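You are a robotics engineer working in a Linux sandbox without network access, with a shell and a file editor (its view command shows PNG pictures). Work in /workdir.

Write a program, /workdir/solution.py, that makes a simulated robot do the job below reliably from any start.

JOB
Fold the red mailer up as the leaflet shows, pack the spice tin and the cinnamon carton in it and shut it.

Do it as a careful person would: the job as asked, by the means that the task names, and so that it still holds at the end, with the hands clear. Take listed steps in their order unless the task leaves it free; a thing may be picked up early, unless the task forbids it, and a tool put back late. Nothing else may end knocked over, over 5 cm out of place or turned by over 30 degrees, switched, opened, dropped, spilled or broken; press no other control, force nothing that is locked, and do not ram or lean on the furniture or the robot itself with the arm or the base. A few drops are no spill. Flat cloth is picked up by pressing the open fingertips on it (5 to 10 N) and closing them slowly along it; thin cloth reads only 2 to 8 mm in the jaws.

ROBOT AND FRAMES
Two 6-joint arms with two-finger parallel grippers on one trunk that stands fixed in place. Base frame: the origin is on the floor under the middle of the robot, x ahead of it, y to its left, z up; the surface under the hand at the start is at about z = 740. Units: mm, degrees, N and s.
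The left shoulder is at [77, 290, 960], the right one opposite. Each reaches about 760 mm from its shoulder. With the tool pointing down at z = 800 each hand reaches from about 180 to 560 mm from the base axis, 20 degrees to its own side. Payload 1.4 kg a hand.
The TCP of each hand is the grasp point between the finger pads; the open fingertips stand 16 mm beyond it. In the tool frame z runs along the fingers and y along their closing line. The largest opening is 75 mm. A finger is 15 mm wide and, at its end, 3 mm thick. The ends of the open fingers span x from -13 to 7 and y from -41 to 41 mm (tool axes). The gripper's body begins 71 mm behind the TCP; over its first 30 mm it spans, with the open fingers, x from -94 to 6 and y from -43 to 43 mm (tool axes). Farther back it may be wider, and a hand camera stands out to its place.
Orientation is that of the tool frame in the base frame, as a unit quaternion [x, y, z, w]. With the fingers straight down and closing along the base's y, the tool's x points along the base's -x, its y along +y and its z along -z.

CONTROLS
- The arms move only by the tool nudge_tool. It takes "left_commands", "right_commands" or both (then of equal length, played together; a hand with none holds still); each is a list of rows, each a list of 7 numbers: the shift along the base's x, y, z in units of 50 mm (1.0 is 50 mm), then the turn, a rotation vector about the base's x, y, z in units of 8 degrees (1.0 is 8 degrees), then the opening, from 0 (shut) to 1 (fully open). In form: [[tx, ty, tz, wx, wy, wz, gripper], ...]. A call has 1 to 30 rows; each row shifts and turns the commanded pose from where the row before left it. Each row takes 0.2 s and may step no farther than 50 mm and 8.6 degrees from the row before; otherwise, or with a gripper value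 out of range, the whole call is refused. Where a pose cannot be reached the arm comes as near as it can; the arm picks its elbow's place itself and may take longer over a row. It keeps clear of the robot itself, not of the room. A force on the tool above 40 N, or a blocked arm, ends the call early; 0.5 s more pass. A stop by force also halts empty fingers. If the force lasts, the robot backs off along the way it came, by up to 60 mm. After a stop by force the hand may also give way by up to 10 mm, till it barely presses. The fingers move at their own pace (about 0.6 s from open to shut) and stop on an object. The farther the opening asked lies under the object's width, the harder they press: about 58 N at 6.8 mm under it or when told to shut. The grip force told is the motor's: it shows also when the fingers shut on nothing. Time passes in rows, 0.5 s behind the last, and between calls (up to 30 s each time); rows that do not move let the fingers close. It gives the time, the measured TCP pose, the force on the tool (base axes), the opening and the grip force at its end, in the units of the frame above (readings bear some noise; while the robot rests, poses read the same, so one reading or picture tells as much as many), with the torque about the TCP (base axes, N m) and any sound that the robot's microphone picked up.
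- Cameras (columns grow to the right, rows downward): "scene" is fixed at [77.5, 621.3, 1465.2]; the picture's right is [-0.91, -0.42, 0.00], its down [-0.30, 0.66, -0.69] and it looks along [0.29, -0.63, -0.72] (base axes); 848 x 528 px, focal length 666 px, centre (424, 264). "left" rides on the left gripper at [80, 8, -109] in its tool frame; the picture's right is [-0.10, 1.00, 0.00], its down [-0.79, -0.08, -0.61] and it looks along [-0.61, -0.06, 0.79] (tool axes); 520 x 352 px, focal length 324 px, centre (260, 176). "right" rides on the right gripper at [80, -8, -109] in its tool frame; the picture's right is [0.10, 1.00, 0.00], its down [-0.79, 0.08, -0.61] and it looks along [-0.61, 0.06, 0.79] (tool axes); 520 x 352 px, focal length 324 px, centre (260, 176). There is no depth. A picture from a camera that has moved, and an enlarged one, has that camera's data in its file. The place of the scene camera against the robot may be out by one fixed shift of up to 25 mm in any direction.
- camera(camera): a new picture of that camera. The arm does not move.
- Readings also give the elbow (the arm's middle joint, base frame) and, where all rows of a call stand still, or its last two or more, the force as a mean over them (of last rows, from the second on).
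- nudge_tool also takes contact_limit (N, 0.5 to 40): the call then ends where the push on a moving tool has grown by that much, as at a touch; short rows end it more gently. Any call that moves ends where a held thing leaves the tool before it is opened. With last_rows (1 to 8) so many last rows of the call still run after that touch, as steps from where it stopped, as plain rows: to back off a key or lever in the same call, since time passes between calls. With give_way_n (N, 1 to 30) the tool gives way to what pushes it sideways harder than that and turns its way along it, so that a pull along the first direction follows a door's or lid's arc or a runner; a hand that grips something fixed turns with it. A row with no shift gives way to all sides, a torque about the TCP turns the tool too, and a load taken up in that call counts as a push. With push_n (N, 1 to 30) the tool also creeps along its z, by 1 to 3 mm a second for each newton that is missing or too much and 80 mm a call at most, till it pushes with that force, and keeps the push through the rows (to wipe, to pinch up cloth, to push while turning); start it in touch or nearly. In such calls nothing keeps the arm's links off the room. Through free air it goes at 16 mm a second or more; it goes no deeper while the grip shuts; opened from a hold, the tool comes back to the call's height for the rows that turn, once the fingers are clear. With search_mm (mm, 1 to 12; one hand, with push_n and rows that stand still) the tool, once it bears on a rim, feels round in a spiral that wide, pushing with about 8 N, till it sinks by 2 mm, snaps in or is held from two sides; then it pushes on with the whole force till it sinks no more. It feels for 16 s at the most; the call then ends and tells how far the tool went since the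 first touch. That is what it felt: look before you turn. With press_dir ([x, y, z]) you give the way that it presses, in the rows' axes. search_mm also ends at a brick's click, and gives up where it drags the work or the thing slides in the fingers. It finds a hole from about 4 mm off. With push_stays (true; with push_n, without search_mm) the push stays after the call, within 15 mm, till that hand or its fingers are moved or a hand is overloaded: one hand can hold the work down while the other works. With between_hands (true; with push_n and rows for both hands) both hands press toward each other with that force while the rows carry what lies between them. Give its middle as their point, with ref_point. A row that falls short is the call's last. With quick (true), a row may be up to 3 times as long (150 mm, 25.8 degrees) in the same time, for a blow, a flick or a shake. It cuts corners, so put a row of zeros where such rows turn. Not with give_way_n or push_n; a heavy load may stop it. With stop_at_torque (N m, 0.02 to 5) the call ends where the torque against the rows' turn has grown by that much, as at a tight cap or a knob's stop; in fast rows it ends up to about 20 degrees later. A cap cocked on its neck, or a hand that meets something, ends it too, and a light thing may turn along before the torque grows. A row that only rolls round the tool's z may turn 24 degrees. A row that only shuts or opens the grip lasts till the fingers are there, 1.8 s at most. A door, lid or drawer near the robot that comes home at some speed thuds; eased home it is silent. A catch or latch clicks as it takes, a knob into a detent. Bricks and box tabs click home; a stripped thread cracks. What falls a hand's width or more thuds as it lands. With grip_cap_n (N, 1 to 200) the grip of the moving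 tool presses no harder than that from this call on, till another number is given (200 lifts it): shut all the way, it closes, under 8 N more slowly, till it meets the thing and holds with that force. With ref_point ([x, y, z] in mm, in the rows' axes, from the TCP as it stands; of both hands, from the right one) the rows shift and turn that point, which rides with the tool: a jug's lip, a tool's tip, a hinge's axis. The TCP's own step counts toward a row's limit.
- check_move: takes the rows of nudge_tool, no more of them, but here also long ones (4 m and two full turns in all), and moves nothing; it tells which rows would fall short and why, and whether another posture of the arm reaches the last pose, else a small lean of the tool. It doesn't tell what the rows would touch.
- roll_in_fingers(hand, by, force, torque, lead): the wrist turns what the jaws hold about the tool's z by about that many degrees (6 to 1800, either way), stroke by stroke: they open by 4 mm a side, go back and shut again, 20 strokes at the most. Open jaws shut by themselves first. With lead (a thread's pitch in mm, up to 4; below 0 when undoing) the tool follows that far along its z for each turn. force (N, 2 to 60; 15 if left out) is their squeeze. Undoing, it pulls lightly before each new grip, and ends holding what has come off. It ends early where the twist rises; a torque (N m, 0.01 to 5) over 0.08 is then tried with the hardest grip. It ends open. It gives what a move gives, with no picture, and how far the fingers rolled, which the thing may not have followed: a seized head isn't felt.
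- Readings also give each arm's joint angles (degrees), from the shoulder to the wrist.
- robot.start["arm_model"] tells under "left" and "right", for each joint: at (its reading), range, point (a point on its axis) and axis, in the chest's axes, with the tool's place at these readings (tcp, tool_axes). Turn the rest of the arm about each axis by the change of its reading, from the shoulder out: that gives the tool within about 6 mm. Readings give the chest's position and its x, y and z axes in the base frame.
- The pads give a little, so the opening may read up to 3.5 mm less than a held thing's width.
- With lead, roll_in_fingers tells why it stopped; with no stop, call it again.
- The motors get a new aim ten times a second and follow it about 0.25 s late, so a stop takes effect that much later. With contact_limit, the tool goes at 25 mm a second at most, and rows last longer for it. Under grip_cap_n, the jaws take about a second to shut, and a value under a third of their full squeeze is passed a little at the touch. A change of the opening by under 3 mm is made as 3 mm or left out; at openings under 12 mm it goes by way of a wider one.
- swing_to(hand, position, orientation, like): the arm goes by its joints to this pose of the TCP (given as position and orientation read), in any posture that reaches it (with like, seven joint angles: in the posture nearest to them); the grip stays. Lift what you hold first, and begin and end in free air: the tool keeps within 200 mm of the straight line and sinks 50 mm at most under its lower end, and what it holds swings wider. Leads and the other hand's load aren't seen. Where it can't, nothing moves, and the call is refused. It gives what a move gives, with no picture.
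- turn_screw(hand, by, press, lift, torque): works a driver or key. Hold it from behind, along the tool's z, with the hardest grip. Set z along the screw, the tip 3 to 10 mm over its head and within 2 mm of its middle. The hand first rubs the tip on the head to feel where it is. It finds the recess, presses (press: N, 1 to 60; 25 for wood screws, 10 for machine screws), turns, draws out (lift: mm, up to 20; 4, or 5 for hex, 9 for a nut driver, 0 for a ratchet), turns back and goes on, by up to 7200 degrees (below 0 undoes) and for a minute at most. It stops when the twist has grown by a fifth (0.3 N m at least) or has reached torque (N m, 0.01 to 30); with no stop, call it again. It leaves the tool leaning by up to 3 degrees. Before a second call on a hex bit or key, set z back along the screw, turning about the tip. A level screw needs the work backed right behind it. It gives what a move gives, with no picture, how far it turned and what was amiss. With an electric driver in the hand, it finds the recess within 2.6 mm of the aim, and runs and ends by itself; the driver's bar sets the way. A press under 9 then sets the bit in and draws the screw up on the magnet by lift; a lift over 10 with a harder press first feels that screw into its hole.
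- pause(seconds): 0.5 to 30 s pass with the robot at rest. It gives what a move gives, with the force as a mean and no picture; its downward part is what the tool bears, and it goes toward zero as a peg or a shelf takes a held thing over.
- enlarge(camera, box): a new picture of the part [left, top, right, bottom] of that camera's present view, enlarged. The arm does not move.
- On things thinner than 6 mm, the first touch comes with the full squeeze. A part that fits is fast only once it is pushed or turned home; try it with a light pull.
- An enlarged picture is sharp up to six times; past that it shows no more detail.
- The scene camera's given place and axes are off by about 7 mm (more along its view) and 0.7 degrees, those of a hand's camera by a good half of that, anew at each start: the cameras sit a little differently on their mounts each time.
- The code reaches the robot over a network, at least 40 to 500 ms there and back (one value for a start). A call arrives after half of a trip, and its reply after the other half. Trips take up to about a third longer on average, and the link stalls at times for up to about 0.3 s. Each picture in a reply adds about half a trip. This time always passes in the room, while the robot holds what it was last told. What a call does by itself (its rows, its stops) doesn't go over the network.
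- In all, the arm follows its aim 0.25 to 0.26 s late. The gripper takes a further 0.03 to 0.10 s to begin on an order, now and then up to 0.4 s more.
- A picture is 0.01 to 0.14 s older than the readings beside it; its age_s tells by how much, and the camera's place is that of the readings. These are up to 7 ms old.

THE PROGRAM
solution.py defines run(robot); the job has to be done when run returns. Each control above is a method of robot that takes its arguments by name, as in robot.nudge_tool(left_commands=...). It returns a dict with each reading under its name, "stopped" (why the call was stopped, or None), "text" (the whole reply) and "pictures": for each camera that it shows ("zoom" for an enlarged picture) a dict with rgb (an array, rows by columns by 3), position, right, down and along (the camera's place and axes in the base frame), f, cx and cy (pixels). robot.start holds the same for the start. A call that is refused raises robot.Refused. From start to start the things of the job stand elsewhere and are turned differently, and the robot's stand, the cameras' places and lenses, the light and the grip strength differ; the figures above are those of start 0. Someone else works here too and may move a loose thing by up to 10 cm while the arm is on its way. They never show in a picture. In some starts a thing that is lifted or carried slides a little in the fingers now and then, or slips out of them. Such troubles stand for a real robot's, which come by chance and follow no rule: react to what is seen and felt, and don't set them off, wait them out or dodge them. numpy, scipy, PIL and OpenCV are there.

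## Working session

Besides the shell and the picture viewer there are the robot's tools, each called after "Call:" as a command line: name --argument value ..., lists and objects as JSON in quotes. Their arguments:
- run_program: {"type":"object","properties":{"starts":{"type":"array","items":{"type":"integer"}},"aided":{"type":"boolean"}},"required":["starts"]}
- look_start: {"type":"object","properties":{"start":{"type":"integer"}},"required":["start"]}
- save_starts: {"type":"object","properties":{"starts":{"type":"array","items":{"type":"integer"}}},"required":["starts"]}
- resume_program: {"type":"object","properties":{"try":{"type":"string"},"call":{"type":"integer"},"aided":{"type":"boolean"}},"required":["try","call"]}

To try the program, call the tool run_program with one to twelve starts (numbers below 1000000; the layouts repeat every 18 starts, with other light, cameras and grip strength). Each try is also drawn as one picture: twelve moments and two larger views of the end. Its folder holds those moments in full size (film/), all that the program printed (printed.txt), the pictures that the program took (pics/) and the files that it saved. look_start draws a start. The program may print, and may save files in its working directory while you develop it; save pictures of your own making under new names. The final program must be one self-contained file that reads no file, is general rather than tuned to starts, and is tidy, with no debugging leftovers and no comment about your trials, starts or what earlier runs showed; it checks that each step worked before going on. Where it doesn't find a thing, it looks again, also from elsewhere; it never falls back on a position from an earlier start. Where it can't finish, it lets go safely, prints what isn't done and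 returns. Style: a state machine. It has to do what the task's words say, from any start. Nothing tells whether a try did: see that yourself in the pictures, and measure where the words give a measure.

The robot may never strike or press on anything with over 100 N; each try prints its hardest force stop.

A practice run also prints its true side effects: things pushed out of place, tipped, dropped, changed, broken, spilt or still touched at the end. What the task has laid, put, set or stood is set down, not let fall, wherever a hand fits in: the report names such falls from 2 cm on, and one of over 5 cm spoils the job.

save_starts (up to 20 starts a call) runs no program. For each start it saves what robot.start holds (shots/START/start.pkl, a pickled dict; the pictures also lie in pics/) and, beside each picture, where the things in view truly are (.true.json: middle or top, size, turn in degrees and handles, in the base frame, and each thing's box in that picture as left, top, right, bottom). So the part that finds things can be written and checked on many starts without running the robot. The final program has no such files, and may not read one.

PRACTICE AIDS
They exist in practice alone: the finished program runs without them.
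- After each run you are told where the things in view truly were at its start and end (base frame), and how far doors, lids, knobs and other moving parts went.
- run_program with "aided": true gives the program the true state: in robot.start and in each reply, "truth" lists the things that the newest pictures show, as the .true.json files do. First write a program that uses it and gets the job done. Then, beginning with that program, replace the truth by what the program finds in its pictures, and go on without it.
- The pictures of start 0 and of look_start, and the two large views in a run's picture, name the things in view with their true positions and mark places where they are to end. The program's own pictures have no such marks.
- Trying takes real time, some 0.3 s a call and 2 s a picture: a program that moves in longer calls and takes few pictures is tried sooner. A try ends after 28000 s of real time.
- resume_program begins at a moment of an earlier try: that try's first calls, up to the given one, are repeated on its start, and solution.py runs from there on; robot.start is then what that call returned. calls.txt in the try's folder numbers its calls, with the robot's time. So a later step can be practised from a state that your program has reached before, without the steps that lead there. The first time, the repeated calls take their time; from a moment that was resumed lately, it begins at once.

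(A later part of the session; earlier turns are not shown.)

```bash
cd /workdir; sed -n 254,325p src/e_job.py; cat src/c_motion.py; cat src/b_wares.py
```

```text
            for angle in (10, 35, 60, 80, 100, 122, 145):
                path.to(self.at(hand, behind(angle)), step=14, push=self.towards(hand, -3 * vec(end * cos(angle), sin(angle), 0)))
            rig.run(path)
            rig.wait(SETTING_TIME)
            blocked = np.linalg.norm(rig.lag(hand)) > 18
            rig.run(self.go(hand, behind(115), behind(85), behind(65, 44, 20), tip_at((end * 10, 185, 50), flat_hand(57, 10))))
            require(not blocked, f"the {hand} {wall} ear does not give")
        ears = [f"{hand} {wall} ear" for wall in ("front", "back")]
        rig.run(self.go(hand, self.lookout(hand)))
        self.inspect([hand], back=(72, 56, 96), **dict.fromkeys(ears, (88, 0, 100)))
        return None if min(map(self.angle, ears)) > 50 else hand + "_ears"

    def right_ears(self):
        return self.fold_ears("right")

    def left_ears(self):
        return self.fold_ears("left")

    def prop_back(self, hand):
        """Pushes the back wall upright."""
        def behind(u, v=85):
            return tip_at((u, v, 34), flat_hand(67, 2))

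        self.rig.run(self.go(hand, raised(behind(60, 205), 50), behind(104, 170), behind(104), grip=SHUT)
                     .to(self.at(hand, behind(62)), step=12, push=self.towards(hand, -6 * X)).stay(1.0)
                     .to(self.at(hand, behind(95)), self.at(hand, behind(90, 185)), self.at(hand, raised(behind(30, 205), 40))))

    def roll_wall(self, hand):
        """Swings a side flap up and rolls it over the ears with one finger while the other keeps the outer wall upright."""
        rig, holder = self.rig, OTHER[hand]
        held = rig.row[holder][0]
        tilted = about(self.at(holder, pose((0, HALF_WIDTH, 0)))[:3, 3], SIGN[hand] * self.belief.box[:3, 0], 10) @ held

        def jaws(v, z, lean, opening):
            rotation = flat_hand(lean, 0, 22)
            return self.at(hand, tip_at((-22, v, z), rotation, finger(rotation, -Y, opening)))

        def pushing(newtons, angle):
            return self.towards(hand, newtons * vec(0, -sin(angle), cos(angle)))

        rig.run(rig.path(holder).to(held, push=down(3)).to(tilted, turn=3, push=down(3)),
                rig.path(hand).to(jaws(246, 110, 45, 0), jaws(246, 30, 45, 0), grip=SHUT).to(jaws(244, 12, 45, 0), step=10))
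        rig.run(rig.path(hand).to(jaws(203, 12, 48, 0), step=12))
        rig.run(rig.path(holder).to(held, turn=3, push=down(3)).to(held, push=down(18)))
        path = rig.path(hand)
        for angle, opening in ((15, 0), (30, 0), (45, 0), (62, 58), (78, 58), (92, 58)):
            path.to(jaws(HALF_WIDTH + 105 * cos(angle), 105 * sin(angle), 50, opening), step=12, grip=opening, push=pushing(2.5, angle))
        rig.run(path)
        path = rig.path(hand)
        for roll, lean, opening, newtons in ((22, 56, 58, 4), (45, 56, 59, 5), (68, 46, 59, 5), (90, 32, 57, 4), (106, 25, 53, 4),
                                             (122, 17, 46, 4), (137, 9, 38, 3), (152, 2, 29, 2), (163, 2, 20, 0), (172, 5, 13, 0)):
            v, z = vec(95, 66) + 44 * vec(-sin(roll), cos(roll)) + 4 * vec(cos(roll), sin(roll))
            path.to(jaws(v, z, lean, opening), step=6, turn=4, grip=opening, push=pushing(newtons, 90 + min(roll, 90)))
            if roll in (45, 90, 122, 152):
                rig.run(path)
                path = rig.path(hand)
        clicks = rig.clicks
        rig.run(path.to(jaws(90, 25, 7, 9), turn=3, grip=SHUT).stay(1.2))
        if rig.width(hand) > 13:
            rig.run(rig.path(hand).to(jaws(90, 27, 13, 9), turn=3).stay(0.8))
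        rig.run(rig.path(hand).to(jaws(91, 26, 0, 9), turn=3, push=down(12)), grip_cap_n=32)
        for lean in (-7, -14, -20):
            rig.run(rig.path(hand).to(jaws(91, 26, lean, 9 - 0.4 * lean), turn=3, push=down(12)).stay(0.4))
        rig.run(rig.path(hand).to(jaws(91, 28, -8, 12), turn=3).stay(0.6, grip=36).to(jaws(78, 110, 0, 36), step=30), grip_cap_n=200)
        require(rig.clicks - clicks >= 2, f"the tabs of the {hand} wall did not click home")
        for crease in ("outer", "top", "inner", "front ear", "back ear"):
            self.belief.expect_angle(f"{hand} {crease}", 90, 0.3)

    def left_wall(self):
        self.hold_front("right")
        self.prop_back("left")
        self.roll_wall("left")


# ---------------------------------------------------------------- moving the arms

class Snag(Exception):
    """A step did not go as planned."""


def require(condition, otherwise):
    if not condition:
        raise Snag(otherwise)


STIFFNESS = vec(80, 80, 80, 20, 15, 10)
FRICTION = vec(0.12, 0.5, 0.4, 0.2, 0.28, 0.2)
OPEN, SHUT = 75.0, 0.0
TIP = vec(2, 0, 16)


def row_size(a, b):
    return vec(np.linalg.norm(b[:3, 3] - a[:3, 3]), np.linalg.norm(turn_between(a, b)))


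class Path:
    """Rows for one hand: the true pose wanted, the opening, and the force that the fingertips are to exert."""

    def __init__(self, hand, last, rows=()):
        self.hand, self.last, self.rows = hand, last, list(rows)

    def to(self, *poses, step=42, turn=7.5, grip=None, push=(0, 0, 0)):
        for goal in poses:
            start, opening, force = self.last
            count = int(np.ceil(max(*row_size(start, goal) / (step, turn), np.linalg.norm(force - push) / 4, 1)))
            self.rows += [(blend(start, goal, share), opening if grip is None else grip, force + share * (push - force))
                          for share in np.arange(1, count + 1) / count]
            self.last = self.rows[-1]
        return self

    def stay(self, seconds, grip=None):
        self.last = (self.last[0], self.last[1] if grip is None else grip, self.last[2])
        self.rows += [self.last] * int(round(seconds / 0.2))
        return self


class Rig:
    """The two arms and their cameras, driven in true poses."""

    def __init__(self, robot):
        self.robot, self.reading = robot, dict(robot.start)
        self.belief = Belief({hand: inv(self.read(hand)) @ self.view(hand).told for hand in HANDS})
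        self.aim, self.row, self.sense, self.clicks = {}, {}, {}, 0
        for hand in HANDS:
            self.restart(hand, self.width(hand))

    def restart(self, hand, opening):
        self.aim[hand], self.sense[hand] = self.read(hand), np.zeros(6)
        self.row[hand] = (self.tool(hand), opening, np.zeros(3))

    def call(self, control, **arguments):
        reply = getattr(self.robot, control)(**arguments)
        self.clicks += str(reply.get("heard")).count("click")
        self.reading.update(reply)
        return reply

    def read(self, hand):
        return pose(self.reading[hand + "_position"], Rotation.from_quat(self.reading[hand + "_orientation"]).as_matrix())

    def tool(self, hand):
        return self.belief.true_tool(hand, self.read(hand))

    def width(self, hand):
        return self.reading[hand + "_gripper_width"]

    def lag(self, hand):
        """From where the fingertips are to where they should be."""
        return apply(self.row[hand][0], TIP) - apply(self.tool(hand), TIP)

    def view(self, camera):
        return View(camera, self.reading["pictures"][camera])

    def look(self, camera):
        self.call("camera", camera=camera)
        view = self.view(camera)
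        self.belief.aim_view(view)
        return view

    def path(self, hand):
        return Path(hand, self.row[hand])

    def aims(self, hand, rows):
        """The motors' aims for these rows: offset so that the soft joints overcome their friction and exert the force."""
        aims, sense = [], self.sense[hand]
        before = arm_posture(hand, self.belief.reading_for(hand, self.row[hand][0]))[3]
        for goal, _, force in rows:
            aim = self.belief.reading_for(hand, goal)
            _, points, axes, angles = arm_posture(hand, aim)
            sense, before = np.clip(sense + (angles - before) / 0.35, -1, 1), angles
            torques = (axes * np.cross(apply(aim, TIP) - points, force)).sum(1) / 1000
            for point, axis, offset in reversed(list(zip(points, axes, np.degrees(torques / STIFFNESS) + FRICTION * sense))):
                aim = about(point, axis, offset) @ aim
            if arm_posture(hand, aim)[0] < -7:
                raise Snag(f"the {hand} hand cannot reach {np.round(goal[:3, 3])}")
            aims.append((aim, sense))
        return aims

    def steps(self, rows):
        """The rows cut into steps that nudge_tool takes: for each the number of its row and the aims at its end."""
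        plans = {hand: self.aims(hand, rows[hand]) for hand in rows}
        steps, before = [], dict(self.aim)
        for number in range(len(next(iter(rows.values())))):
            aims = {hand: plans[hand][number][0] for hand in rows}
            parts = 1 + int(max(np.max(row_size(before[hand], aims[hand]) / (49.5, 8.5)) for hand in rows))
            steps += [(number, {hand: blend(before[hand], aims[hand], part / parts) for hand in rows})
                      for part in range(1, parts + 1)]
            before = aims
        return steps, plans

    def send(self, steps, rows, options):
        """One call of nudge_tool. Gives its reply, and how many of the steps it began."""
        before, commands = dict(self.aim), {hand: [] for hand in rows}
        for number, aims in steps:
            for hand, aim in aims.items():
                commands[hand].append([*(aim - before[hand])[:3, 3] / 50, *turn_between(before[hand], aim) / 8,
                                       rows[hand][number][1] / OPEN])
            before = aims
        reply = self.call("nudge_tool", **{hand + "_commands": np.array(commands[hand]).tolist() for hand in rows}, **options)
        short = {hand: str(reply[key]) for key in reply for hand in rows if key.startswith(hand + " hand out of reach")}
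        row = re.search(r"row (\d+)", reply["stopped"] or "".join(short.values()))
        count = min(int(row[1]), len(steps)) if row else len(steps)
        before = steps[count - 2][1] if count > 1 else dict(self.aim)
        number, aims = steps[count - 1]
        self.aim.update(aims)
        self.row.update({hand: rows[hand][number] for hand in rows})
        for hand, text in short.items():
            missing = vec(*re.search(r"short by ([\d.]+) mm and ([\d.]+) deg", text).groups())
            shares = 1 - np.minimum(missing / (row_size(before[hand], aims[hand]) + 1e-6), 1)
            self.aim[hand] = pose(blend(before[hand], aims[hand], shares[0])[:3, 3], blend(before[hand], aims[hand], shares[1])[:3, :3])
            if (missing > (14, 9)).any():
                raise Snag(f"the {hand} hand falls short: {text}")
        return reply, count

    def run(self, *paths, carrying=False, **options):
        """Plays the paths together. Card that springs out of the jaws is no reason to stop; a lost load is."""
        length = max(len(path.rows) for path in paths)
        rows = {path.hand: path.rows + [path.last] * (length - len(path.rows)) for path in paths}
        while length:
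            steps, plans = self.steps(rows)
            reply, count = self.send(steps[:30], rows, options)
            done = steps[count - 1][0] + 1
            self.sense.update({hand: plans[hand][done - 1][1] for hand in rows})
            if count < len(steps) and count == 30:
                done = steps[count][0]
            if reply["stopped"]:
                done -= 1
                rows = {hand: rows.get(hand, [self.row[hand]] * length) for hand in HANDS}
                for hand in HANDS:
                    self.restart(hand, self.row[hand][1])
                if carrying or "held thing" not in reply["stopped"]:
                    raise Snag(f"a move ended early: {reply['stopped']}")
            rows, length = {hand: rest[done:] for hand, rest in rows.items()}, length - done

    def try_run(self, path, **options):
        """Plays a path that may well end early; the other hand then takes up its hold again."""
        hold = self.path(OTHER[path.hand]).stay(0.2)
        try:
            self.run(path, **options)
        except Snag:
            self.run(hold)

    def wait(self, seconds):
        self.call("pause", seconds=seconds)


# ---------------------------------------------------------------- the tin and the carton

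def greenness(rgb):
    return (rgb[..., 1] - rgb[..., 0]) / (rgb[..., 1] + rgb[..., 0] + 14)


def yellowness(rgb):
    return (rgb[..., :2].min(-1) - rgb[..., 2]) / (rgb[..., 1] + rgb[..., 2] + 14)


class Ware:
    """A flat pack with a coloured rim. Its place is x, y and the heading of its long side.

    The levels tell how far its tint lies above the table's, everywhere and at its best: on the table, and in the mailer.
    """

    THICK = 20.0
    SPOKES = np.array([(cos(a), sin(a)) for a in range(0, 360, 10)]).T

    def __init__(self, name, length, width, chamfer, tint, levels):
        self.name, self.length, self.width, self.tint, self.levels = name, length, width, tint, levels
        half = [(length / 2, width / 2 - chamfer), (length / 2 - chamfer, width / 2)]
        self.outline = np.array(mirrored(half + [(-u, v) for u, v in half[::-1]]))

    def solid(self, place, floor=0.0):
        return apply(pose((*place[:2], TABLE + floor), rot(Z, place[2])), slab(self.outline, 0, self.THICK))

    def patches(self, view, inside):
        """The pixels of each patch in the picture that has this pack's colour and about its size."""
        tint, (weak, strong) = self.tint(view.smooth), self.levels[inside]
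        tint = tint - np.percentile(tint[view.card < 0], 85)
        count, labels = cv2.connectedComponents(cv2.morphologyEx(np.uint8(tint > weak), cv2.MORPH_CLOSE, np.ones((5, 5))))
        for label in np.flatnonzero(np.bincount(labels[tint > strong], minlength=count) > 25):
            pixels = np.argwhere(labels == label)[:, ::-1] + 0.5
            sides = cv2.minAreaRect(np.float32(view.on_level(pixels, TABLE + self.THICK)[:, :2]))[1]
            if 0.45 < max(sides) / self.length < 1.7 and min(sides) > 12:
                yield pixels

    def match(self, view, pixels, floor):
        """The place where the pack's outline fits this patch best, and the mean misfit in mm."""
        middle, sides, heading = cv2.minAreaRect(np.float32(view.on_level(pixels, TABLE + floor + 0.7 * self.THICK)[:, :2]))
        reach = (pixels @ self.SPOKES).max(0)
        scale = np.linalg.norm(vec(*middle, TABLE) - view.pose[:3, 3]) / view.f

        def misfit(place):
            return scale * ((view.pixel(self.solid(place, floor).reshape(-1, 3)) @ self.SPOKES).max(0) - reach)

        best = min((least_squares(misfit, (*middle, heading + turn), loss="soft_l1") for turn in (0, 90)), key=lambda fit: fit.cost)
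        return best.x, abs(best.fun).mean()

    def sight(self, view, inside=False):
        """The best match in the picture; with a great misfit the pack is partly hidden."""
        matches = [self.match(view, pixels, CARD * inside) for pixels in self.patches(view, inside)]
        return min(matches, key=lambda match: match[1], default=(None, np.inf))


CARTON = Ware("cinnamon carton", 110, 44, 1, greenness, ((0.06, 0.11), (-0.13, 0.07)))
TIN = Ware("spice tin", 85, 52, 3, yellowness, ((0.12, 0.22), (0.24, 0.32)))
WARES = (CARTON, TIN)
```

```bash
cd /workdir; cat src/b_vision.py; cat dev/harness.py; cat dev/build.py dev/mk2.sh dev/tr.sh
```

```text
# ---------------------------------------------------------------- pictures

class View:
    """A picture with the pose of its camera, sorted into red card, bright background and dark robot."""

    def __init__(self, camera, picture):
        self.camera = camera
        self.rgb = np.asarray(picture["rgb"], np.float32)
        self.f, self.centre = picture["f"], vec(picture["cx"], picture["cy"])
        self.told = pose(picture["position"], frame(picture["along"], np.asarray(picture["right"], float)))
        self.pose = self.told
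        self.smooth = cv2.GaussianBlur(self.rgb, (0, 0), 0.8)
        red = redness(self.smooth)
        bright = self.smooth[..., 1] > 0.45 * np.percentile(self.smooth[..., 1], 92)
        self.card = (red > 0.25).astype(np.float32) - ((red < 0.18) & bright)

    def pixel(self, points):
        local = (points - self.pose[:3, 3]) @ self.pose[:3, :3]
        return self.centre + self.f * local[..., :2] / np.maximum(local[..., 2:], 20)

    def on_level(self, pixels, z):
        rays = np.column_stack([(pixels - self.centre) / self.f, np.ones(len(pixels))]) @ self.pose[:3, :3].T
        return self.pose[:3, 3] + rays * (z - self.pose[2, 3]) / np.minimum(rays[:, 2:], -1e-3)

    def pixel_rates(self, points, normals):
        """How fast each point's pixel moves along its normal under a twist of the point (shift, turn)."""
        local = (points - self.pose[:3, 3]) @ self.pose[:3, :3]
        depth = local[:, 2:]
        rate = self.f / depth * np.column_stack([normals, -(normals * local[:, :2] / depth).sum(1)])
        rate = rate @ self.pose[:3, :3].T
        return np.hstack([rate, np.cross(points, rate)])

    def silhouette(self, slabs, scale=1):
        mask = np.zeros((self.rgb.shape[0] * scale, self.rgb.shape[1] * scale), np.uint8)
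        for solid in slabs:
            corners = np.clip(self.pixel(solid) * scale - 0.5, -9000, 9000)
            cv2.fillConvexPoly(mask, cv2.convexHull(np.round(corners.reshape(-1, 2) * 16).astype(np.int32)), 1, shift=4)
        return mask

    def covers(self, slabs, points):
        """Which points the slabs would hide or back, also beyond the picture's border."""
        wide = copy.copy(self)
        wide.f = self.f / 3
        return sample(wide.silhouette(slabs), wide.pixel(points[None]))[0] > 0


def redness(rgb):
    return (rgb[..., 0] - rgb[..., 1]) / (rgb[..., 0] + rgb[..., 1] + 10)


def sample(image, pixels):
    pixels = (pixels - 0.5).astype(np.float32)
    return cv2.remap(image, pixels[..., 0], pixels[..., 1], cv2.INTER_LINEAR)


def folded_slabs(box, angles):
    return [apply(box @ T, SLABS[name]) for name, T in panel_poses(angles).items()]


def rim_samples(spacing=5.0):
    """Points along the panels' rims, in pairs on both faces, with the rim's direction and the panel's number."""
    rows = []
    for number, (_, _, _, outline) in enumerate(PANELS.values()):
        for a, b in zip(outline, np.roll(outline, -1, 0)):
            count = int(np.linalg.norm(b - a) / spacing)
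            rows += [(*(a + (b - a) * (i + 0.5) / count), z, *unit(b - a), 0, number)
                     for i in range(count) for z in (0, CARD)]
    rows = np.array(rows)
    return rows[:, :3], rows[:, 3:6], rows[:, 6].astype(int)


def carried_by(name):
    return {name} | carried_by(PANELS[name][0]) if name else set()


RIM, RIM_DIRECTION, RIM_PANEL = rim_samples()
RIM_SENSE = np.sign([cv2.contourArea(np.float32(panel[3]), True) for panel in PANELS.values()])
RIM_TURNS_WITH = np.array([[crease in carried_by(name) for crease in CREASES] for name in PANELS])[RIM_PANEL]


def outline_points(view, box, angles):
    """The rim points that lie on the mailer's silhouette: their numbers, places, pixels and outward normals."""
    poses = (box @ np.array([*map(panel_poses(angles).get, PANELS)]))[RIM_PANEL]
    points = np.einsum("nij,nj->ni", poses[:, :3, :3], RIM) + poses[:, :3, 3]
    pixels = view.pixel(points)
    along = view.pixel(points + np.einsum("nij,nj->ni", poses[:, :3, :3], RIM_DIRECTION)) - pixels
    normals = along[:, ::-1] * (1, -1) / (np.linalg.norm(along, axis=1)[:, None] + 1e-9)
    probes = pixels[:, None] + normals[:, None] * vec(-4, -2.5, -0.9, 0.9, 2.5, 4)[:, None]
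    covered = sample(view.silhouette(folded_slabs(box, angles), 2), 2 * probes) > 0
    outward = covered[:, 1:3].all(1) & ~covered[:, 3:].any(1)
    inward = covered[:, 3:5].all(1) & ~covered[:, :3].any(1)
    normals[inward] *= -1
    outermost = ((pixels - pixels[np.arange(len(pixels)) ^ 1]) * normals).sum(1) >= 0
    in_picture = ((pixels > 5) & (pixels < vec(*view.rgb.shape[1::-1]) - 5)).all(1)
    numbers = np.flatnonzero((outward | inward) & outermost & in_picture)
    return numbers, points[numbers], pixels[numbers], normals[numbers]


def card_edges(view, pixels, normals, reach):
    """How far along each normal, within its reach, red card gives way to the background; NaN where it doesn't."""
    steps = np.arange(-np.ceil(reach.max()) - 3, np.ceil(reach.max()) + 3.1, 0.5)
    colours = sample(view.rgb, pixels[:, None] + steps[:, None] * normals[:, None])
    green, red = colours[..., 1], redness(colours)
    valid = (red[:, :-12] > 0.22) & (red[:, 12:] < 0.1) & (green[:, 12:] > 1.5 * green[:, :-12] + 15)
    offset = steps[6:-6] / reach[:, None]
    strength = (green[:, 7:-5] - green[:, 5:-7]) * np.exp(-offset ** 2) * (valid & (abs(offset) <= 1))
    rows, window = np.arange(len(pixels))[:, None], strength.argmax(1)[:, None] + np.arange(2, 11)
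    weight = np.maximum(green[rows, window + 1] - green[rows, window - 1], 0) ** 2 + 1e-6
    return np.where(strength.max(1) > 2, (weight * steps[window]).sum(1) / weight.sum(1), np.nan)


def fingertip_pixel(view, expected):
    """The apex of the dark fingertip near the expected pixel, or None."""
    corner = np.round(expected - (24, 22)).astype(int)
    patch = cv2.resize(view.rgb[corner[1]:corner[1] + 44, corner[0]:corner[0] + 48, 0], None, fx=4, fy=4)
    dark, light = np.percentile(patch[-24:], 3), np.percentile(patch[:100], 25)
    count, labels = cv2.connectedComponents((patch < (dark + light) / 2).astype(np.uint8))
    if light < 1.6 * dark + 10 or count < 2:
        return None
    ys, xs = np.nonzero(labels == np.bincount(labels[-1], minlength=count)[1:].argmax() + 1)
    top = ys < ys.min() + 12
    if ys.min() == 0 or not 170 < top.sum() < 380:
        return None
    return corner + (vec(xs[top].mean(), ys[top].mean()) + 0.5) / 4


# ---------------------------------------------------------------- what the robot believes

def turn_twists(points, axes):
    axes = np.radians(axes)
    return np.hstack([np.cross(points, axes), axes])


def frame_twists(T):
    axes = T[:3, :3].T
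    return np.vstack([np.hstack([axes, 0 * axes]), turn_twists(T[:3, 3], axes)])


class Belief:
    """One Kalman filter for the joints' offsets, the cameras' mounts, the mailer's pose and its crease angles."""

    JOINTS = {"left": slice(0, 6), "right": slice(6, 12)}
    MOUNT = {"left": slice(12, 18), "right": slice(18, 24), "scene": slice(24, 30)}
    JITTER, BOX, ANGLES = slice(30, 36), slice(36, 42), slice(42, 58)
    APEX = vec(3.4, 39.0, 15.2)

    def __init__(self, told_mounts):
        self.told_mount = told_mounts
        self.state = np.zeros(58)
        self.cov = np.diag(np.r_[[0.5, 0.8, 1, 1.3, 1.4, 2.2] * 2, [3, 3, 3, 0.3, 0.3, 0.3] * 2,
                                 [13, 13, 13, 0.6, 0.6, 0.6], [0.1] * 28] ** 2)

    def reset(self, where, values, spread):
        where = np.atleast_1d(np.arange(len(self.state))[where])
        self.state[where] = values
        self.cov[where], self.cov[:, where] = 0, 0
        self.cov[where, where] = np.square(spread)

    @property
    def place(self):
        """The mailer's x, y and heading."""
        return self.state[self.BOX][[0, 1, 5]]

    @property
    def box(self):
        x, y, z, roll, pitch, heading = self.state[self.BOX]
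        return pose((x, y, TABLE + z), rot(Z, heading) @ rot((roll, pitch, 0), 1.0))

    @property
    def angles(self):
        return dict(zip(CREASES, self.state[self.ANGLES]))

    def expect_place(self, place, shift, turn, tilt=0.1):
        self.reset(self.BOX, (*place[:2], 0, 0, 0, place[2]), (shift, shift, 0.1 + tilt, tilt, tilt, turn))

    def expect_angle(self, name, angle, spread):
        self.reset(self.ANGLES.start + CREASES.index(name), angle, spread)

    def true_tool(self, hand, read):
        """Where the tool truly is when the motors read this pose."""
        _, points, axes, _ = arm_posture(hand, read)
        weight = (axes * np.cross(apply(read, (-40, 0, -110)) - points, -Z)).sum(1)
        sag = vec(0, 0.0009, 0.0018, 0.009, 0, 0) * weight + vec(0, 0, 0, 0, 0.35, 0.3) * np.tanh(weight / 11)
        for point, axis, offset in reversed(list(zip(points, axes, self.state[self.JOINTS[hand]] + sag))):
            read = about(point, axis, offset) @ read
        return read

    def reading_for(self, hand, wanted):
        read = wanted
        for _ in range(2):
            read = wanted @ inv(self.true_tool(hand, read)) @ read
        return read

    def aim_view(self, view):
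        """Sets the view's camera pose, and gives the twist of the picture's content for each part of the state."""
        twists = np.zeros((len(self.state), 6))
        view.pose = view.told
        if view.camera in HANDS:
            read = view.told @ inv(self.told_mount[view.camera])
            view.pose = self.true_tool(view.camera, read) @ self.told_mount[view.camera]
            twists[self.JOINTS[view.camera]] = -turn_twists(*arm_posture(view.camera, read)[1:3])
        view.pose = view.pose @ twist(self.state[self.MOUNT[view.camera]]) @ twist(self.state[self.JITTER])
        twists[self.MOUNT[view.camera]] = twists[self.JITTER] = -frame_twists(view.pose)
        return twists

    def sight_fingertips(self, view):
        """The open fingertips show how a hand's camera sits on its mount."""
        mount = self.MOUNT[view.camera]
        for side in (1, -1):
            tip = np.tile(self.APEX * (1, side, 1), (2, 1))
            view.pose = self.told_mount[view.camera] @ twist(self.state[mount])
            expected = view.pixel(tip[0])
            seen = fingertip_pixel(view, expected)
            if seen is None:
                continue
            rates = np.zeros((2, len(self.state)))
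            rates[:, mount] = -view.pixel_rates(tip, np.eye(2)) @ frame_twists(view.pose).T
            spread = rates @ self.cov @ rates.T + 0.6 ** 2 * np.eye(2)
            if (seen - expected) @ np.linalg.solve(spread, seen - expected) < 16:
                gain = self.cov @ rates.T @ np.linalg.inv(spread)
                self.state = self.state + gain @ (seen - expected)
                self.cov = self.cov - gain @ rates @ self.cov

    def fit(self, view, guess=None):
        """Fits the mailer's silhouette to the picture. Gives the share of its edges found, and their number."""
        jitter = 0.1 if view.camera == "scene" else 1.0
        self.reset(self.JITTER, 0, jitter * vec(0.9, 0.9, 0.9, 0.2, 0.2, 0.2))
        prior, prior_weight, cov = self.state.copy(), np.linalg.inv(self.cov), self.cov
        if guess is not None:
            self.state[self.BOX][[0, 1, 5]] = guess
        for limit in (30, 24, 18, 11, 7, 4, 3, 3):
            twists, box, poses = self.aim_view(view), self.box, panel_poses(self.angles)
            twists[self.BOX] = frame_twists(box)
            twists[self.BOX][:3, :3] = np.eye(3)
            creases = [(box @ poses[name], name) for name in CREASES]
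            twists[self.ANGLES] = turn_twists([apply(T, PANELS[name][1]) for T, name in creases],
                                              [T[:3, :3] @ CREASE_AXIS[name] for T, name in creases])
            numbers, points, pixels, normals = outline_points(view, box, self.angles)
            if len(numbers) < 12:
                self.state = prior
                return 0.0, 0
            rates = view.pixel_rates(points, normals) @ twists.T
            rates[:, self.ANGLES] *= RIM_TURNS_WITH[numbers]
            reach = np.clip(3 * np.sqrt(((rates @ self.cov) * rates).sum(1)), 3, limit)
            miss = card_edges(view, pixels, normals, reach)
            found = ~np.isnan(miss)
            rates, miss, scale = rates[found], miss[found], reach[found] / 4
            step = np.zeros(len(prior))
            for _ in range(4):
                weight = 0.4 / (scale ** 2 + (miss - rates @ step) ** 2)
                cov = np.linalg.inv(prior_weight + rates.T @ (rates * weight[:, None]))
                step = cov @ (rates.T @ (weight * miss) - prior_weight @ (self.state - prior))
            self.state = self.state + step
        self.cov = cov
        self.aim_view(view)
        in_sight = (sample(view.card, pixels[:, None] + normals[:, None] * vec(-4, 4)[:, None]) != 0).all(1)
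        close = int((abs(miss) < 1.5).sum())
        return close / max(in_sight.sum(), close, 1), close

    def agreement(self, views, angles):
        """Red pixels less background pixels that the mailer would cover if it were folded by these angles."""
        return sum(float((view.card * view.silhouette(folded_slabs(self.box, angles))).sum()) for view in views)

    def scan_angle(self, views, name, candidates):
        """Takes the crease's angle that explains the pictures best."""
        scores = np.array([self.agreement(views, {**self.angles, name: angle}) for angle in candidates])
        near_best = np.asarray(candidates)[scores > scores.max() - 40]
        self.expect_angle(name, near_best[abs(near_best - self.angles[name]).argmin()], 3 + np.ptp(near_best) / 3)

    def search_place(self, views, middle, shift, turn):
        """The place, within this shift and turn of the middle, where the mailer as folded explains the pictures best."""
        poses = np.array([*map(panel_poses(self.angles).get, PANELS)])[RIM_PANEL[::10]]
        outward = np.cross(RIM_DIRECTION[::10], Z) * RIM_SENSE[RIM_PANEL[::10], None]
        inner, outer = (np.einsum("nij,nj->ni", poses[:, :3, :3], RIM[::10] + margin * outward) + poses[:, :3, 3]
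                        for margin in (-7, 9))
        maps = [cv2.GaussianBlur(view.card, (0, 0), 1.5) for view in views]
        for view in views:
            self.aim_view(view)
        for step, step_turn in ((14, 6), (4, 2)):
            offsets = np.arange(-shift, shift + 1, step)
            spots = np.array([(middle[0] + a, middle[1] + b, TABLE) for a in offsets for b in offsets])
            best = (-np.inf, middle)
            for heading in middle[2] + np.arange(-turn, turn + 1, step_turn):
                box, score = pose((*middle[:2], TABLE), rot(Z, heading)), 0
                for view, image in zip(views, maps):
                    free = ~view.covers(folded_slabs(box, self.angles), apply(box, outer))
                    for points, sign in ((inner, 1), (outer[free], -1)):
                        seen = sign * sample(image, view.pixel(spots[:, None] + points @ box[:3, :3].T))
                        score = score + np.minimum(seen, 0.3 * seen).sum(1)
                best = max(best, (score.max(), (*spots[score.argmax(), :2], heading)))
            middle, shift, turn = best[1], 16, 6
        return vec(*middle)
import pickle,base64,zlib,traceback
np.set_printoptions(precision=1,suppress=True,linewidth=200)
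class Dev:
    """wraps the robot: counts calls, keeps truth, writes trace"""
    def __init__(s,robot):
        s.robot=robot;s.start=robot.start;s.Refused=robot.Refused;s.n=0;s.truth={};s.t=open('trace.txt','w');s.snaps={};s.job=None;s.note(robot.start);s.pics=[]
    def note(s,r):
        for t in r.get('truth',[]): s.truth[t['name'].replace('red mailer ','')]=t
    def angles(s):
        if 'red mailer' not in s.truth: return ''
        ab=lambda n:''.join(w[0] for w in n.split()).upper() if ' ' in n else n
        m=s.truth['red mailer']
        return f"[{m['centre'][0]:.0f} {m['centre'][1]:.0f} {m['centre'][2]:.0f} {m['yaw']+90:.0f} t{m['tilt']}] "+s.changed()
    def changed(s):
        ab=lambda n:''.join(w[0] for w in n.split()).upper() if ' ' in n else n
        out=[];old=s.__dict__.setdefault('shown',{})
        for n,t in sorted(s.truth.items()):
            if 'now' in t and abs(t['now']-old.get(n,0))>1.4: out.append(f"{ab(n)}={t['now']:.0f}");old[n]=t['now']
            if n in('spice tin','cinnamon carton'):
                c=np.r_[t['centre'],t['yaw'],t['tilt']]
                if abs(c-old.get(n,0)).max()>1.5:
                    m=s.truth['red mailer'];q=(c[:3]-(*m['centre'][:2],740))@rot(Z,m['yaw']+90);old[n]=c
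                    out.append(f"{n.split()[1]}{c.astype(int)}"+(f"in{q.round().astype(int)}" if abs(q[:2]).max()<120 else ''))
        return ' '.join(out)
    def log(s,t):
        p=s.__dict__.pop('pending',None)
        if p:
            g=s.job.rig;Bi=inv(g.belief.box)
            for h in HANDS: p=p.replace('{LAG'+h+'}','lag%s'%np.round(g.lag(h)@Bi[:3,:3].T).astype(int))
            s.t.write(p+'\n')
        if t and '{LAG' in t: s.pending=t
        elif t: s.t.write(t+'\n')
        s.t.flush()
    def __getattr__(s,name):
        def f(**kw):
            s.log('');r=getattr(s.robot,name)(**kw);s.n+=1;s.note(r);g=s.job.rig;old=g.reading;g.reading={**old,**r};t=f"{s.n:3d} {r.get('time_s',0):5.1f} {caller() if name=='nudge_tool' else name} "
            Bi=inv(g.belief.box)
            for h in HANDS:
                if h+'_commands' in kw: t+=f"{h[0]}:{np.round(apply(Bi@g.tool(h),TIP)).astype(int)} {'{LAG'+h+'}'} F{np.round(r[h+'_wrist_force']@Bi[:3,:3].T).astype(int)} w{r[h+'_gripper_width']:.0f} "
            if 'camera' in kw: t+=kw['camera']+' '
            for k,v in r.items():
                if (v is not None) and not(k.startswith(('left_','right_','chest','left joints','right joints')) or k in('time_s','text','pictures','truth','arm_model','taken')): t+=f"<{k}:{str(v)[:75]}> "
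            for w in('click','thud','crack','sound','hear'):
                if w in r.get('text','') and w not in t: i=r['text'].index(w);t+=f"<TEXT {r['text'][max(0,i-30):i+40]!r}> "
            s.log(t+(s.angles() if 'camera' not in kw else ''));g.reading=old
            return r
        return f
    def snap(s,state):
        j=s.job;g=j.rig
        d=dict(job={k:v for k,v in j.__dict__.items() if k not in('rig','step')},belief=g.belief.__dict__,aim=g.aim,row=g.row,sense=g.sense,clicks=g.clicks,reading={k:v for k,v in g.reading.items() if k not in('pictures','truth','text')},truth=s.truth,n=s.n,state=state)
        s.snaps[s.n]=pickle.dumps(d);pickle.dump(s.snaps,open('snaps.pkl','wb'));s.log(f'--- {state} @{s.n}')
import sys
def caller():
    f=sys._getframe(2)
    while f.f_code.co_name in('call','send','run','braced','try_run','carry'): f=f.f_back
    return f.f_code.co_name
_fit=Belief.fit
def fit_dbg(self,view,guess=None):
    DEV.log('')
    r=_fit(self,view,guess);im=np.ascontiguousarray(view.rgb[...,::-1].astype(np.uint8))
    for sl in folded_slabs(self.box,self.angles): cv2.polylines(im,[np.round((np.clip(view.pixel(sl[1]),-2000,2000)-.5)*8).astype(np.int32)],1,(0,255,255),1,cv2.LINE_AA,3)
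    cv2.imwrite(f'fit_{DEV.n:03d}_{view.camera}.jpg',im)
    DEV.log(f"    fit {r[0]:.2f}/{r[1]} {self.place} "+' '.join(f"{''.join(w[0] for w in n.split())}={a:.0f}" for n,a in self.angles.items() if abs(a)>1.5))
    return r
Belief.fit=fit_dbg
def shot(cam='scene',P=(0,0,40),half=170):
    g=DEV.job.rig
    if cam!='scene': return DEV.camera(camera=cam)
    v=View.__new__(View);v.__dict__.update(DEV.job.scene_view);P=apply(g.belief.box,P);u=v.pixel(P);w=half*v.f/((P-v.pose[:3,3])@v.pose[:3,2])
    DEV.enlarge(camera='scene',box=[int(x) for x in(max(0,u[0]-w*1.6),max(0,u[1]-w),min(848,u[0]+w*1.6),min(528,u[1]+w))])
class Halt(Exception): pass
_sight=Ware.sight
def sight_dbg(self,view,inside=False):
    r=_sight(self,view,inside);DEV.log('');t=DEV.truth.get(self.name)
    DEV.log(f"    sight {self.name[:5]} {view.camera} {r[0]} mis {r[1]:.1f}"+(f" err {r[0][:2]-t['centre'][:2]}" if t and r[0] is not None else ''))
    return r
Ware.sight=sight_dbg
_print=print
def print(*a): DEV.log('!!! '+' '.join(map(str,a)));_print(f'@{DEV.n}',*[str(x)[:150] for x in a])
def run(robot):
    global DEV
    DEV=Dev(robot)
    if RESUME:
        d=pickle.loads(zlib.decompress(base64.b64decode(RESUME)));job=Job.__new__(Job)
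        job.__dict__.update(holder=None,load=None,last_seen={},set_in=set(),visits=dict.fromkeys(STEPS,0),table_edge=200,creased=True);d['job'].pop('bench',None);job.__dict__.update(d['job'])
        g=job.rig=Rig.__new__(Rig);g.robot=DEV;g.reading=d['reading'];g.aim,g.row,g.sense=d['aim'],d['row'],d['sense'];g.clicks=d.get('clicks',0);g.belief=Belief.__new__(Belief);g.belief.__dict__.update(d['belief'])
        DEV.truth=d['truth'];DEV.n=d['n'];job.state=BEGIN or d['state'];job.visits[job.state]=max(job.visits[job.state]-1,0)
    else:
        job=Job(DEV);v=job.rig.view('scene');v.rgb=v.smooth=v.card=None;job.scene_view=v.__dict__
    DEV.job=job
    step=job.step
    def traced():
        DEV.snap(job.state)
        if job.state in STOP or job.visits[job.state]>MAXV+2*job.state.startswith('pack'): raise Halt
        return step()
    job.step=traced
    try: job.work()
    except Halt: pass
    except Exception: DEV.log(traceback.format_exc());_print(traceback.format_exc().strip().splitlines()[-1][:160], "in", [f.name for f in traceback.extract_tb(sys.exc_info()[2])][3:])
    DEV.log('--- end');again={k:v for k,v in job.visits.items() if v>1+k.startswith('pack')+(k=='pack_tin')}
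    if again: _print('again',again)
MAXV=3
"""build.py [extra.py ...] [--resume RUN CALL] [--begin STATE] [--stop a,b] [--final]"""
import sys,glob,pickle,base64,zlib
a=sys.argv[1:]
def opt(n,k):
    if n not in a: return None
    i=a.index(n);v=a[i+1:i+1+k];del a[i:i+1+k];return v
res,beg,stop,final=opt('--resume',2),opt('--begin',1),opt('--stop',1),opt('--final',0)
src=''.join(open(f).read() for f in sorted(glob.glob('src/*.py')))
if final is None:
    R=None
    if res:
        run=sorted(glob.glob('runs/%s*'%res[0]))[-1];R=base64.b64encode(zlib.compress(pickle.load(open(run+'/snaps.pkl','rb'))[int(res[1])])).decode();print(run)
    src+='\nRESUME=%r\nBEGIN=%r\nSTOP=%r\n'%(R,beg and beg[0],stop[0].split(',') if stop else [])+open('dev/harness.py').read()+''.join('\n'+open('dev/'+f).read() for f in a)
compile(src,'solution.py','exec');open('solution.py','w').write(src)
#!/bin/bash
# parallel mock on all (or given) starts
cd /workdir; S=(${@:-$(seq 0 17)}); h=$(( (${#S[@]}+1)/2 ))
OMP_NUM_THREADS=1 MOCKDIR=/tmp/mock python3 dev/mock.py ${S[@]:0:$h} > /tmp/m1.txt 2>&1 &
OMP_NUM_THREADS=1 MOCKDIR=/tmp/mock2 python3 dev/mock.py ${S[@]:$h} > /tmp/m2.txt 2>&1; wait
cat /tmp/m1.txt /tmp/m2.txt | python3 -c "
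import sys,re,collections
d=collections.OrderedDict();ok=[]
for l in sys.stdin:
    l=l.rstrip()
    m=re.match(r'start (\d+) (\d+)s',l)
    if m: ok.append(m[1]+':'+m[2]+'s');continue
    m=re.match(r'(\D+?) (\d+:-?\d+@.*)',l)
    if m: d.setdefault(m[1],[]).extend(m[2].split())
    elif not re.match(r'\d+s \d+ calls',l): print(l)
print(*ok)
for k,v in d.items(): print(k,*sorted(v,key=lambda x:float(x.split(':')[1].split('@')[0]))[:5],'(%d)'%len(v))
"
#!/bin/bash
# tr.sh [run-prefix] [sed range] [width]
cd /workdir; [ "$1" = last ] && r=$(ls -d runs/* | tail -1) || r=$(ls -d runs/${1:-}* | tail -1)
grep -v "^  File\|^    [a-z~^]*[.(^~ ].*(\|^ *[~^]*$\| camera [lrs][a-z]* $" $r/trace.txt | sed -n "${2:-1,\$}p" | sed 's/\[ */[/g; s/  */ /g; s/ [lr]\(fe\|be\|o\|t\|i\)=90//g; s/ 741 / /; s/^\([0-9]*\) [0-9.]* /\1 /; s/^ \([0-9][0-9]*\) [0-9.]* /\1 /' | cut -c1-${3:-190}
```

```bash
cd /workdir; dev/tr.sh 064 '1,60' 200; cat dev/mont.py; ls runs/064_start0 runs/064_start0/film
```

```text
--- pack_tin @131
132 overview l:[-56 326 244] lag[0 2 0] F[0 -1 -2] w75 r:[-72 -333 243] lag[0 0 1] F[-3 0 -3] w75 [390 12 1 t0] BW=89 carton[460 -387 750 -71 0] FW=89 LBE=90 LFE=90 LIW=97 LLW=3 LOW=90 LWT=83 RBE=90 R
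 sight spice left [399.7 369.5 59.3] mis 1.6 err [5.7 -0.5]
 sight spice right None mis inf
 sight spice scene [399.2 364.2 239.2] mis 1.4 err [5.2 -5.8]
136 close_look l:[-24 297 98] lag[1 0 1] F[2 1 2] w75 [390 12 1 t0] 
 sight spice left [397.2 369.9 59. ] mis 1.4 err [3.2 -0.1]
138 put_in r:[-1 -218 157] lag[1 3 3] F[-5 -1 -1] w75 [390 12 1 t0] 
 fit 1.00/135 [390.9 8.3 1.5] f=91 b=89 lw=3
140 take l:[13 360 9] lag[2 2 1] F[1 -1 1] w75 [390 12 1 t0] 
141 take l:[13 358 8] lag[3 3 1] F[-1 -1 2] w52 [390 12 1 t0] 
142 take l:[15 359 30] lag[0 2 1] F[1 0 -4] w52 [390 12 1 t0] tin[395 372 772 -121 0]
143 put_in l:[-24 249 31] lag[4 1 2] F[-2 0 -1] w52 [390 12 1 t0] tin[357 257 773 91 2]
144 put_in l:[-2 2 100] lag[1 2 1] F[-5 5 0] w52 [390 12 1 t0] tin[387 12 840 91 8]in[-3 0 100]
145 put_in l:[-5 4 28] lag[4 0 1] F[0 1 0] w52 [390 12 1 t0] tin[384 15 768 91 8]in[-6 3 28]
146 set_down l:[-7 6 16] lag[5 -2 -1] F[0 0 4] w52 [387 12 2 t0] tin[383 17 757 91 8]in[-4 5 17]
147 set_down l:[-16 25 79] lag[4 -4 4] F[1 -2 -3] w57 [383 12 1 t0] tin[380 18 753 91 0]in[-3 6 13]
148 put_in l:[-3 217 159] lag[3 -2 1] F[0 -1 -2] w57 [383 12 1 t0] 
--- pack_tin @148
149 close_look l:[-12 48 145] lag[2 4 0] F[-4 6 -1] w75 [383 12 1 t0] 
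151 close_look l:[-3 211 159] lag[3 4 1] F[5 -2 0] w75 [383 12 1 t0] 
 fit 0.88/89 [387. 3.8 0.9] f=91 b=89 lw=3
 sight spice left [383. 7.6 90.8] mis 1.3 err [3. -10.4]
152 slide l:[8 1 14] lag[-1 3 -2] F[-1 2 0] w0 [383 12 1 t0] tin[362 16 753 90 0]in[-21 4 13]
153 slide l:[0 216 161] lag[0 -1 -1] F[4 -2 1] w0 [383 12 1 t0] 
--- pack_tin @153
154 close_look l:[-10 52 143] lag[0 0 2] F[-2 3 0] w75 [383 12 1 t0] 
156 close_look l:[0 212 158] lag[0 3 2] F[4 -1 0] w75 [383 12 1 t0] 
 fit 0.90/92 [386.2 3.4 0.8] f=91 b=90 lw=3
 sight spice left [363.5 5.7 90.1] mis 1.2 err [1.5 -10.3]
--- pack_carton @156
157 overview l:[-56 325 244] lag[2 2 0] F[-1 0 -2] w75 r:[-63 -332 241] lag[0 0 3] F[0 1 -3] w75 [383 12 1 t0] 
 sight cinna left None mis inf
 sight cinna right [459.5 -396.8 108.5] mis 1.5 err [-0.5 -9.8]
 sight cinna scene None mis inf
161 close_look r:[45 -332 97] lag[1 1 2] F[-2 -1 1] w75 [383 12 1 t0] 
 sight cinna right [458.1 -396.9 109.2] mis 1.3 err [-1.9 -9.9]
163 put_in l:[-2 214 160] lag[2 1 0] F[1 0 1] w75 [383 12 1 t0] 
 fit 0.96/156 [385.2 3.5 1. ] f=91 b=89 lw=3
165 take r:[64 -401 6] lag[2 -1 3] F[-2 1 1] w75 [383 12 1 t0] 
166 take r:[65 -401 4] lag[1 -1 5] F[1 -1 1] w43 [383 12 1 t0] carton[462 -387 750 -70 0]
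167 take r:[67 -402 25] lag[-1 0 6] F[0 1 -2] w43 [383 12 1 t0] carton[465 -388 771 -70 0]
168 put_in r:[-20 -251 31] lag[0 1 2] F[5 0 -2] w43 [383 12 1 t0] carton[369 -238 776 91 2]
169 put_in r:[-3 -6 97] lag[1 2 4] F[-4 -4 0] w43 [383 12 1 t0] carton[378 7 841 91 8]in[-5 -5 101]
170 put_in r:[35 -4 24] lag[2 0 5] F[-2 -2 1] w43 [383 12 1 t0] carton[415 9 767 92 21]in[32 -4 27]
171 set_down r:[36 -5 20] lag[1 1 -1] F[-1 0 6] w43 [383 12 1 t0] carton[416 9 764 91 21]in[33 -4 24]
172 set_down r:[12 -22 78] lag[1 1 5] F[4 4 0] w48 [384 11 2 t0] carton[418 9 753 93 0]in[34 -3 13] tin[354 14 753 89 0]in[-30 4 13]
173 put_in r:[2 -216 160] lag[-2 1 0] F[6 2 0] w48 [384 11 2 t0] 
--- pack_carton @173
174 close_look r:[-11 -54 145] lag[1 2 0] F[-5 -5 -1] w75 [384 11 2 t0] 
176 close_look r:[2 -213 157] lag[-2 -2 3] F[5 2 0] w75 [384 11 2 t0] 
 fit 0.85/93 [389.1 5.6 1.7] f=91 b=90 lw=3
 sight cinna right [422.2 5.4 -87.6] mis 1.1 err [4.2 -3.6]
--- fold_tuck @176
177 look_at_lid l:[10 150 231] lag[0 0 -1] F[-2 1 -2] w75 r:[13 -148 230] lag[-3 -2 0] F[-5 -1 -1] w75 [384 11 2 t0] 
 fit 0.95/145 [386.4 5.2 1.6] f=91 b=90 lw=3
 fit 0.92/147 [387.1 5.2 1.5] f=91 b=90 lw=3
180 fold_tuck l:[59 149 184] lag[0 0 1] F[1 1 -1] w50 r:[95 -154 226] lag[-1 -1 1] F[-4 1 -1] w0 [384 11 2 t0] 
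181 fold_tuck l:[59 60 134] lag[0 -2 -2] F[-1 1 4] w2 [385 7 1 t0] carton[419 5 753 92 0]in[34 -3 13] LLW=1 tin[355 10 753 89 0]in[-30 4 13]
182 fold_tuck r:[73 -26 223] lag[-2 1 4] F[7 0 1] w0 [385 7 2 t0] 
import sys,glob,cv2,numpy as np,os
def mont(files,cols=3,w=630,out='pics/m.png',gain=1.0,labels=None):
    ims=[]
    for i,f in enumerate(files):
        im=cv2.imread(f) if isinstance(f,str) else f
        h=int(w*528/848)
        s=min(w/im.shape[1],h/im.shape[0]);im=cv2.resize(im,None,fx=s,fy=s,interpolation=cv2.INTER_AREA if s<1 else cv2.INTER_CUBIC)
        im=np.clip(im*gain,0,255).astype(np.uint8)
        c=np.zeros((h,w,3),np.uint8);c[:im.shape[0],:im.shape[1]]=im[:h,:w]
        t=labels[i] if labels else (os.path.basename(f)[:-4] if isinstance(f,str) else str(i))
        cv2.putText(c,t,(4,16),0,0.5,(0,0,0),3);cv2.putText(c,t,(4,16),0,0.5,(0,255,255),1)
        ims.append(c)
    while len(ims)%cols: ims.append(ims[0]*0)
    cv2.imwrite(out,np.vstack([np.hstack(ims[i:i+cols]) for i in range(0,len(ims),cols)]))
if __name__=='__main__':
    run=sorted(glob.glob('runs/%s*'%sys.argv[1]))[-1] if sys.argv[1]!='last' else sorted(glob.glob('runs/*'))[-1]
    pat=sys.argv[2] if len(sys.argv)>2 else '*'
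    fs=[f for f in sorted(glob.glob(f'{run}/pics/*{pat}*.png')) if not os.path.basename(f).startswith('000')]
    sl=sys.argv[3] if len(sys.argv)>3 else ':'
    fs=eval(f'fs[{sl}]') if ':' in sl else [fs[int(i)] for i in sl.split(',')]
    cols=int(sys.argv[4]) if len(sys.argv)>4 else 3
    w=int(sys.argv[5]) if len(sys.argv)>5 else 520
    mont(fs,cols,w,gain=float(sys.argv[6]) if len(sys.argv)>6 else 1.0);print(run,len(fs))
runs/064_start0:
calls.txt
film
film.png
fit_139_right.jpg
fit_151_left.jpg
fit_156_left.jpg
fit_164_left.jpg
fit_176_right.jpg
fit_179_left.jpg
fit_179_right.jpg
fit_194_left.jpg
fit_194_right.jpg
fit_198_right.jpg
fit_209_left.jpg
fit_209_right.jpg
fit_213_left.jpg
fit_224_left.jpg
fit_224_right.jpg
fit_235_left.jpg
fit_235_right.jpg
fit_258_left.jpg
fit_258_right.jpg
fit_265_left.jpg
fit_265_right.jpg
fit_272_left.jpg
fit_272_right.jpg
pics
printed.txt
snaps.pkl
solution.py
trace.txt

runs/064_start0/film:
00_340s.png
01_344s.png
02_364s.png
03_397s.png
04_420s.png
05_446s.png
06_469s.png
07_498s.png
08_526s.png
09_584s.png
10_615s.png
11_625s.png
```

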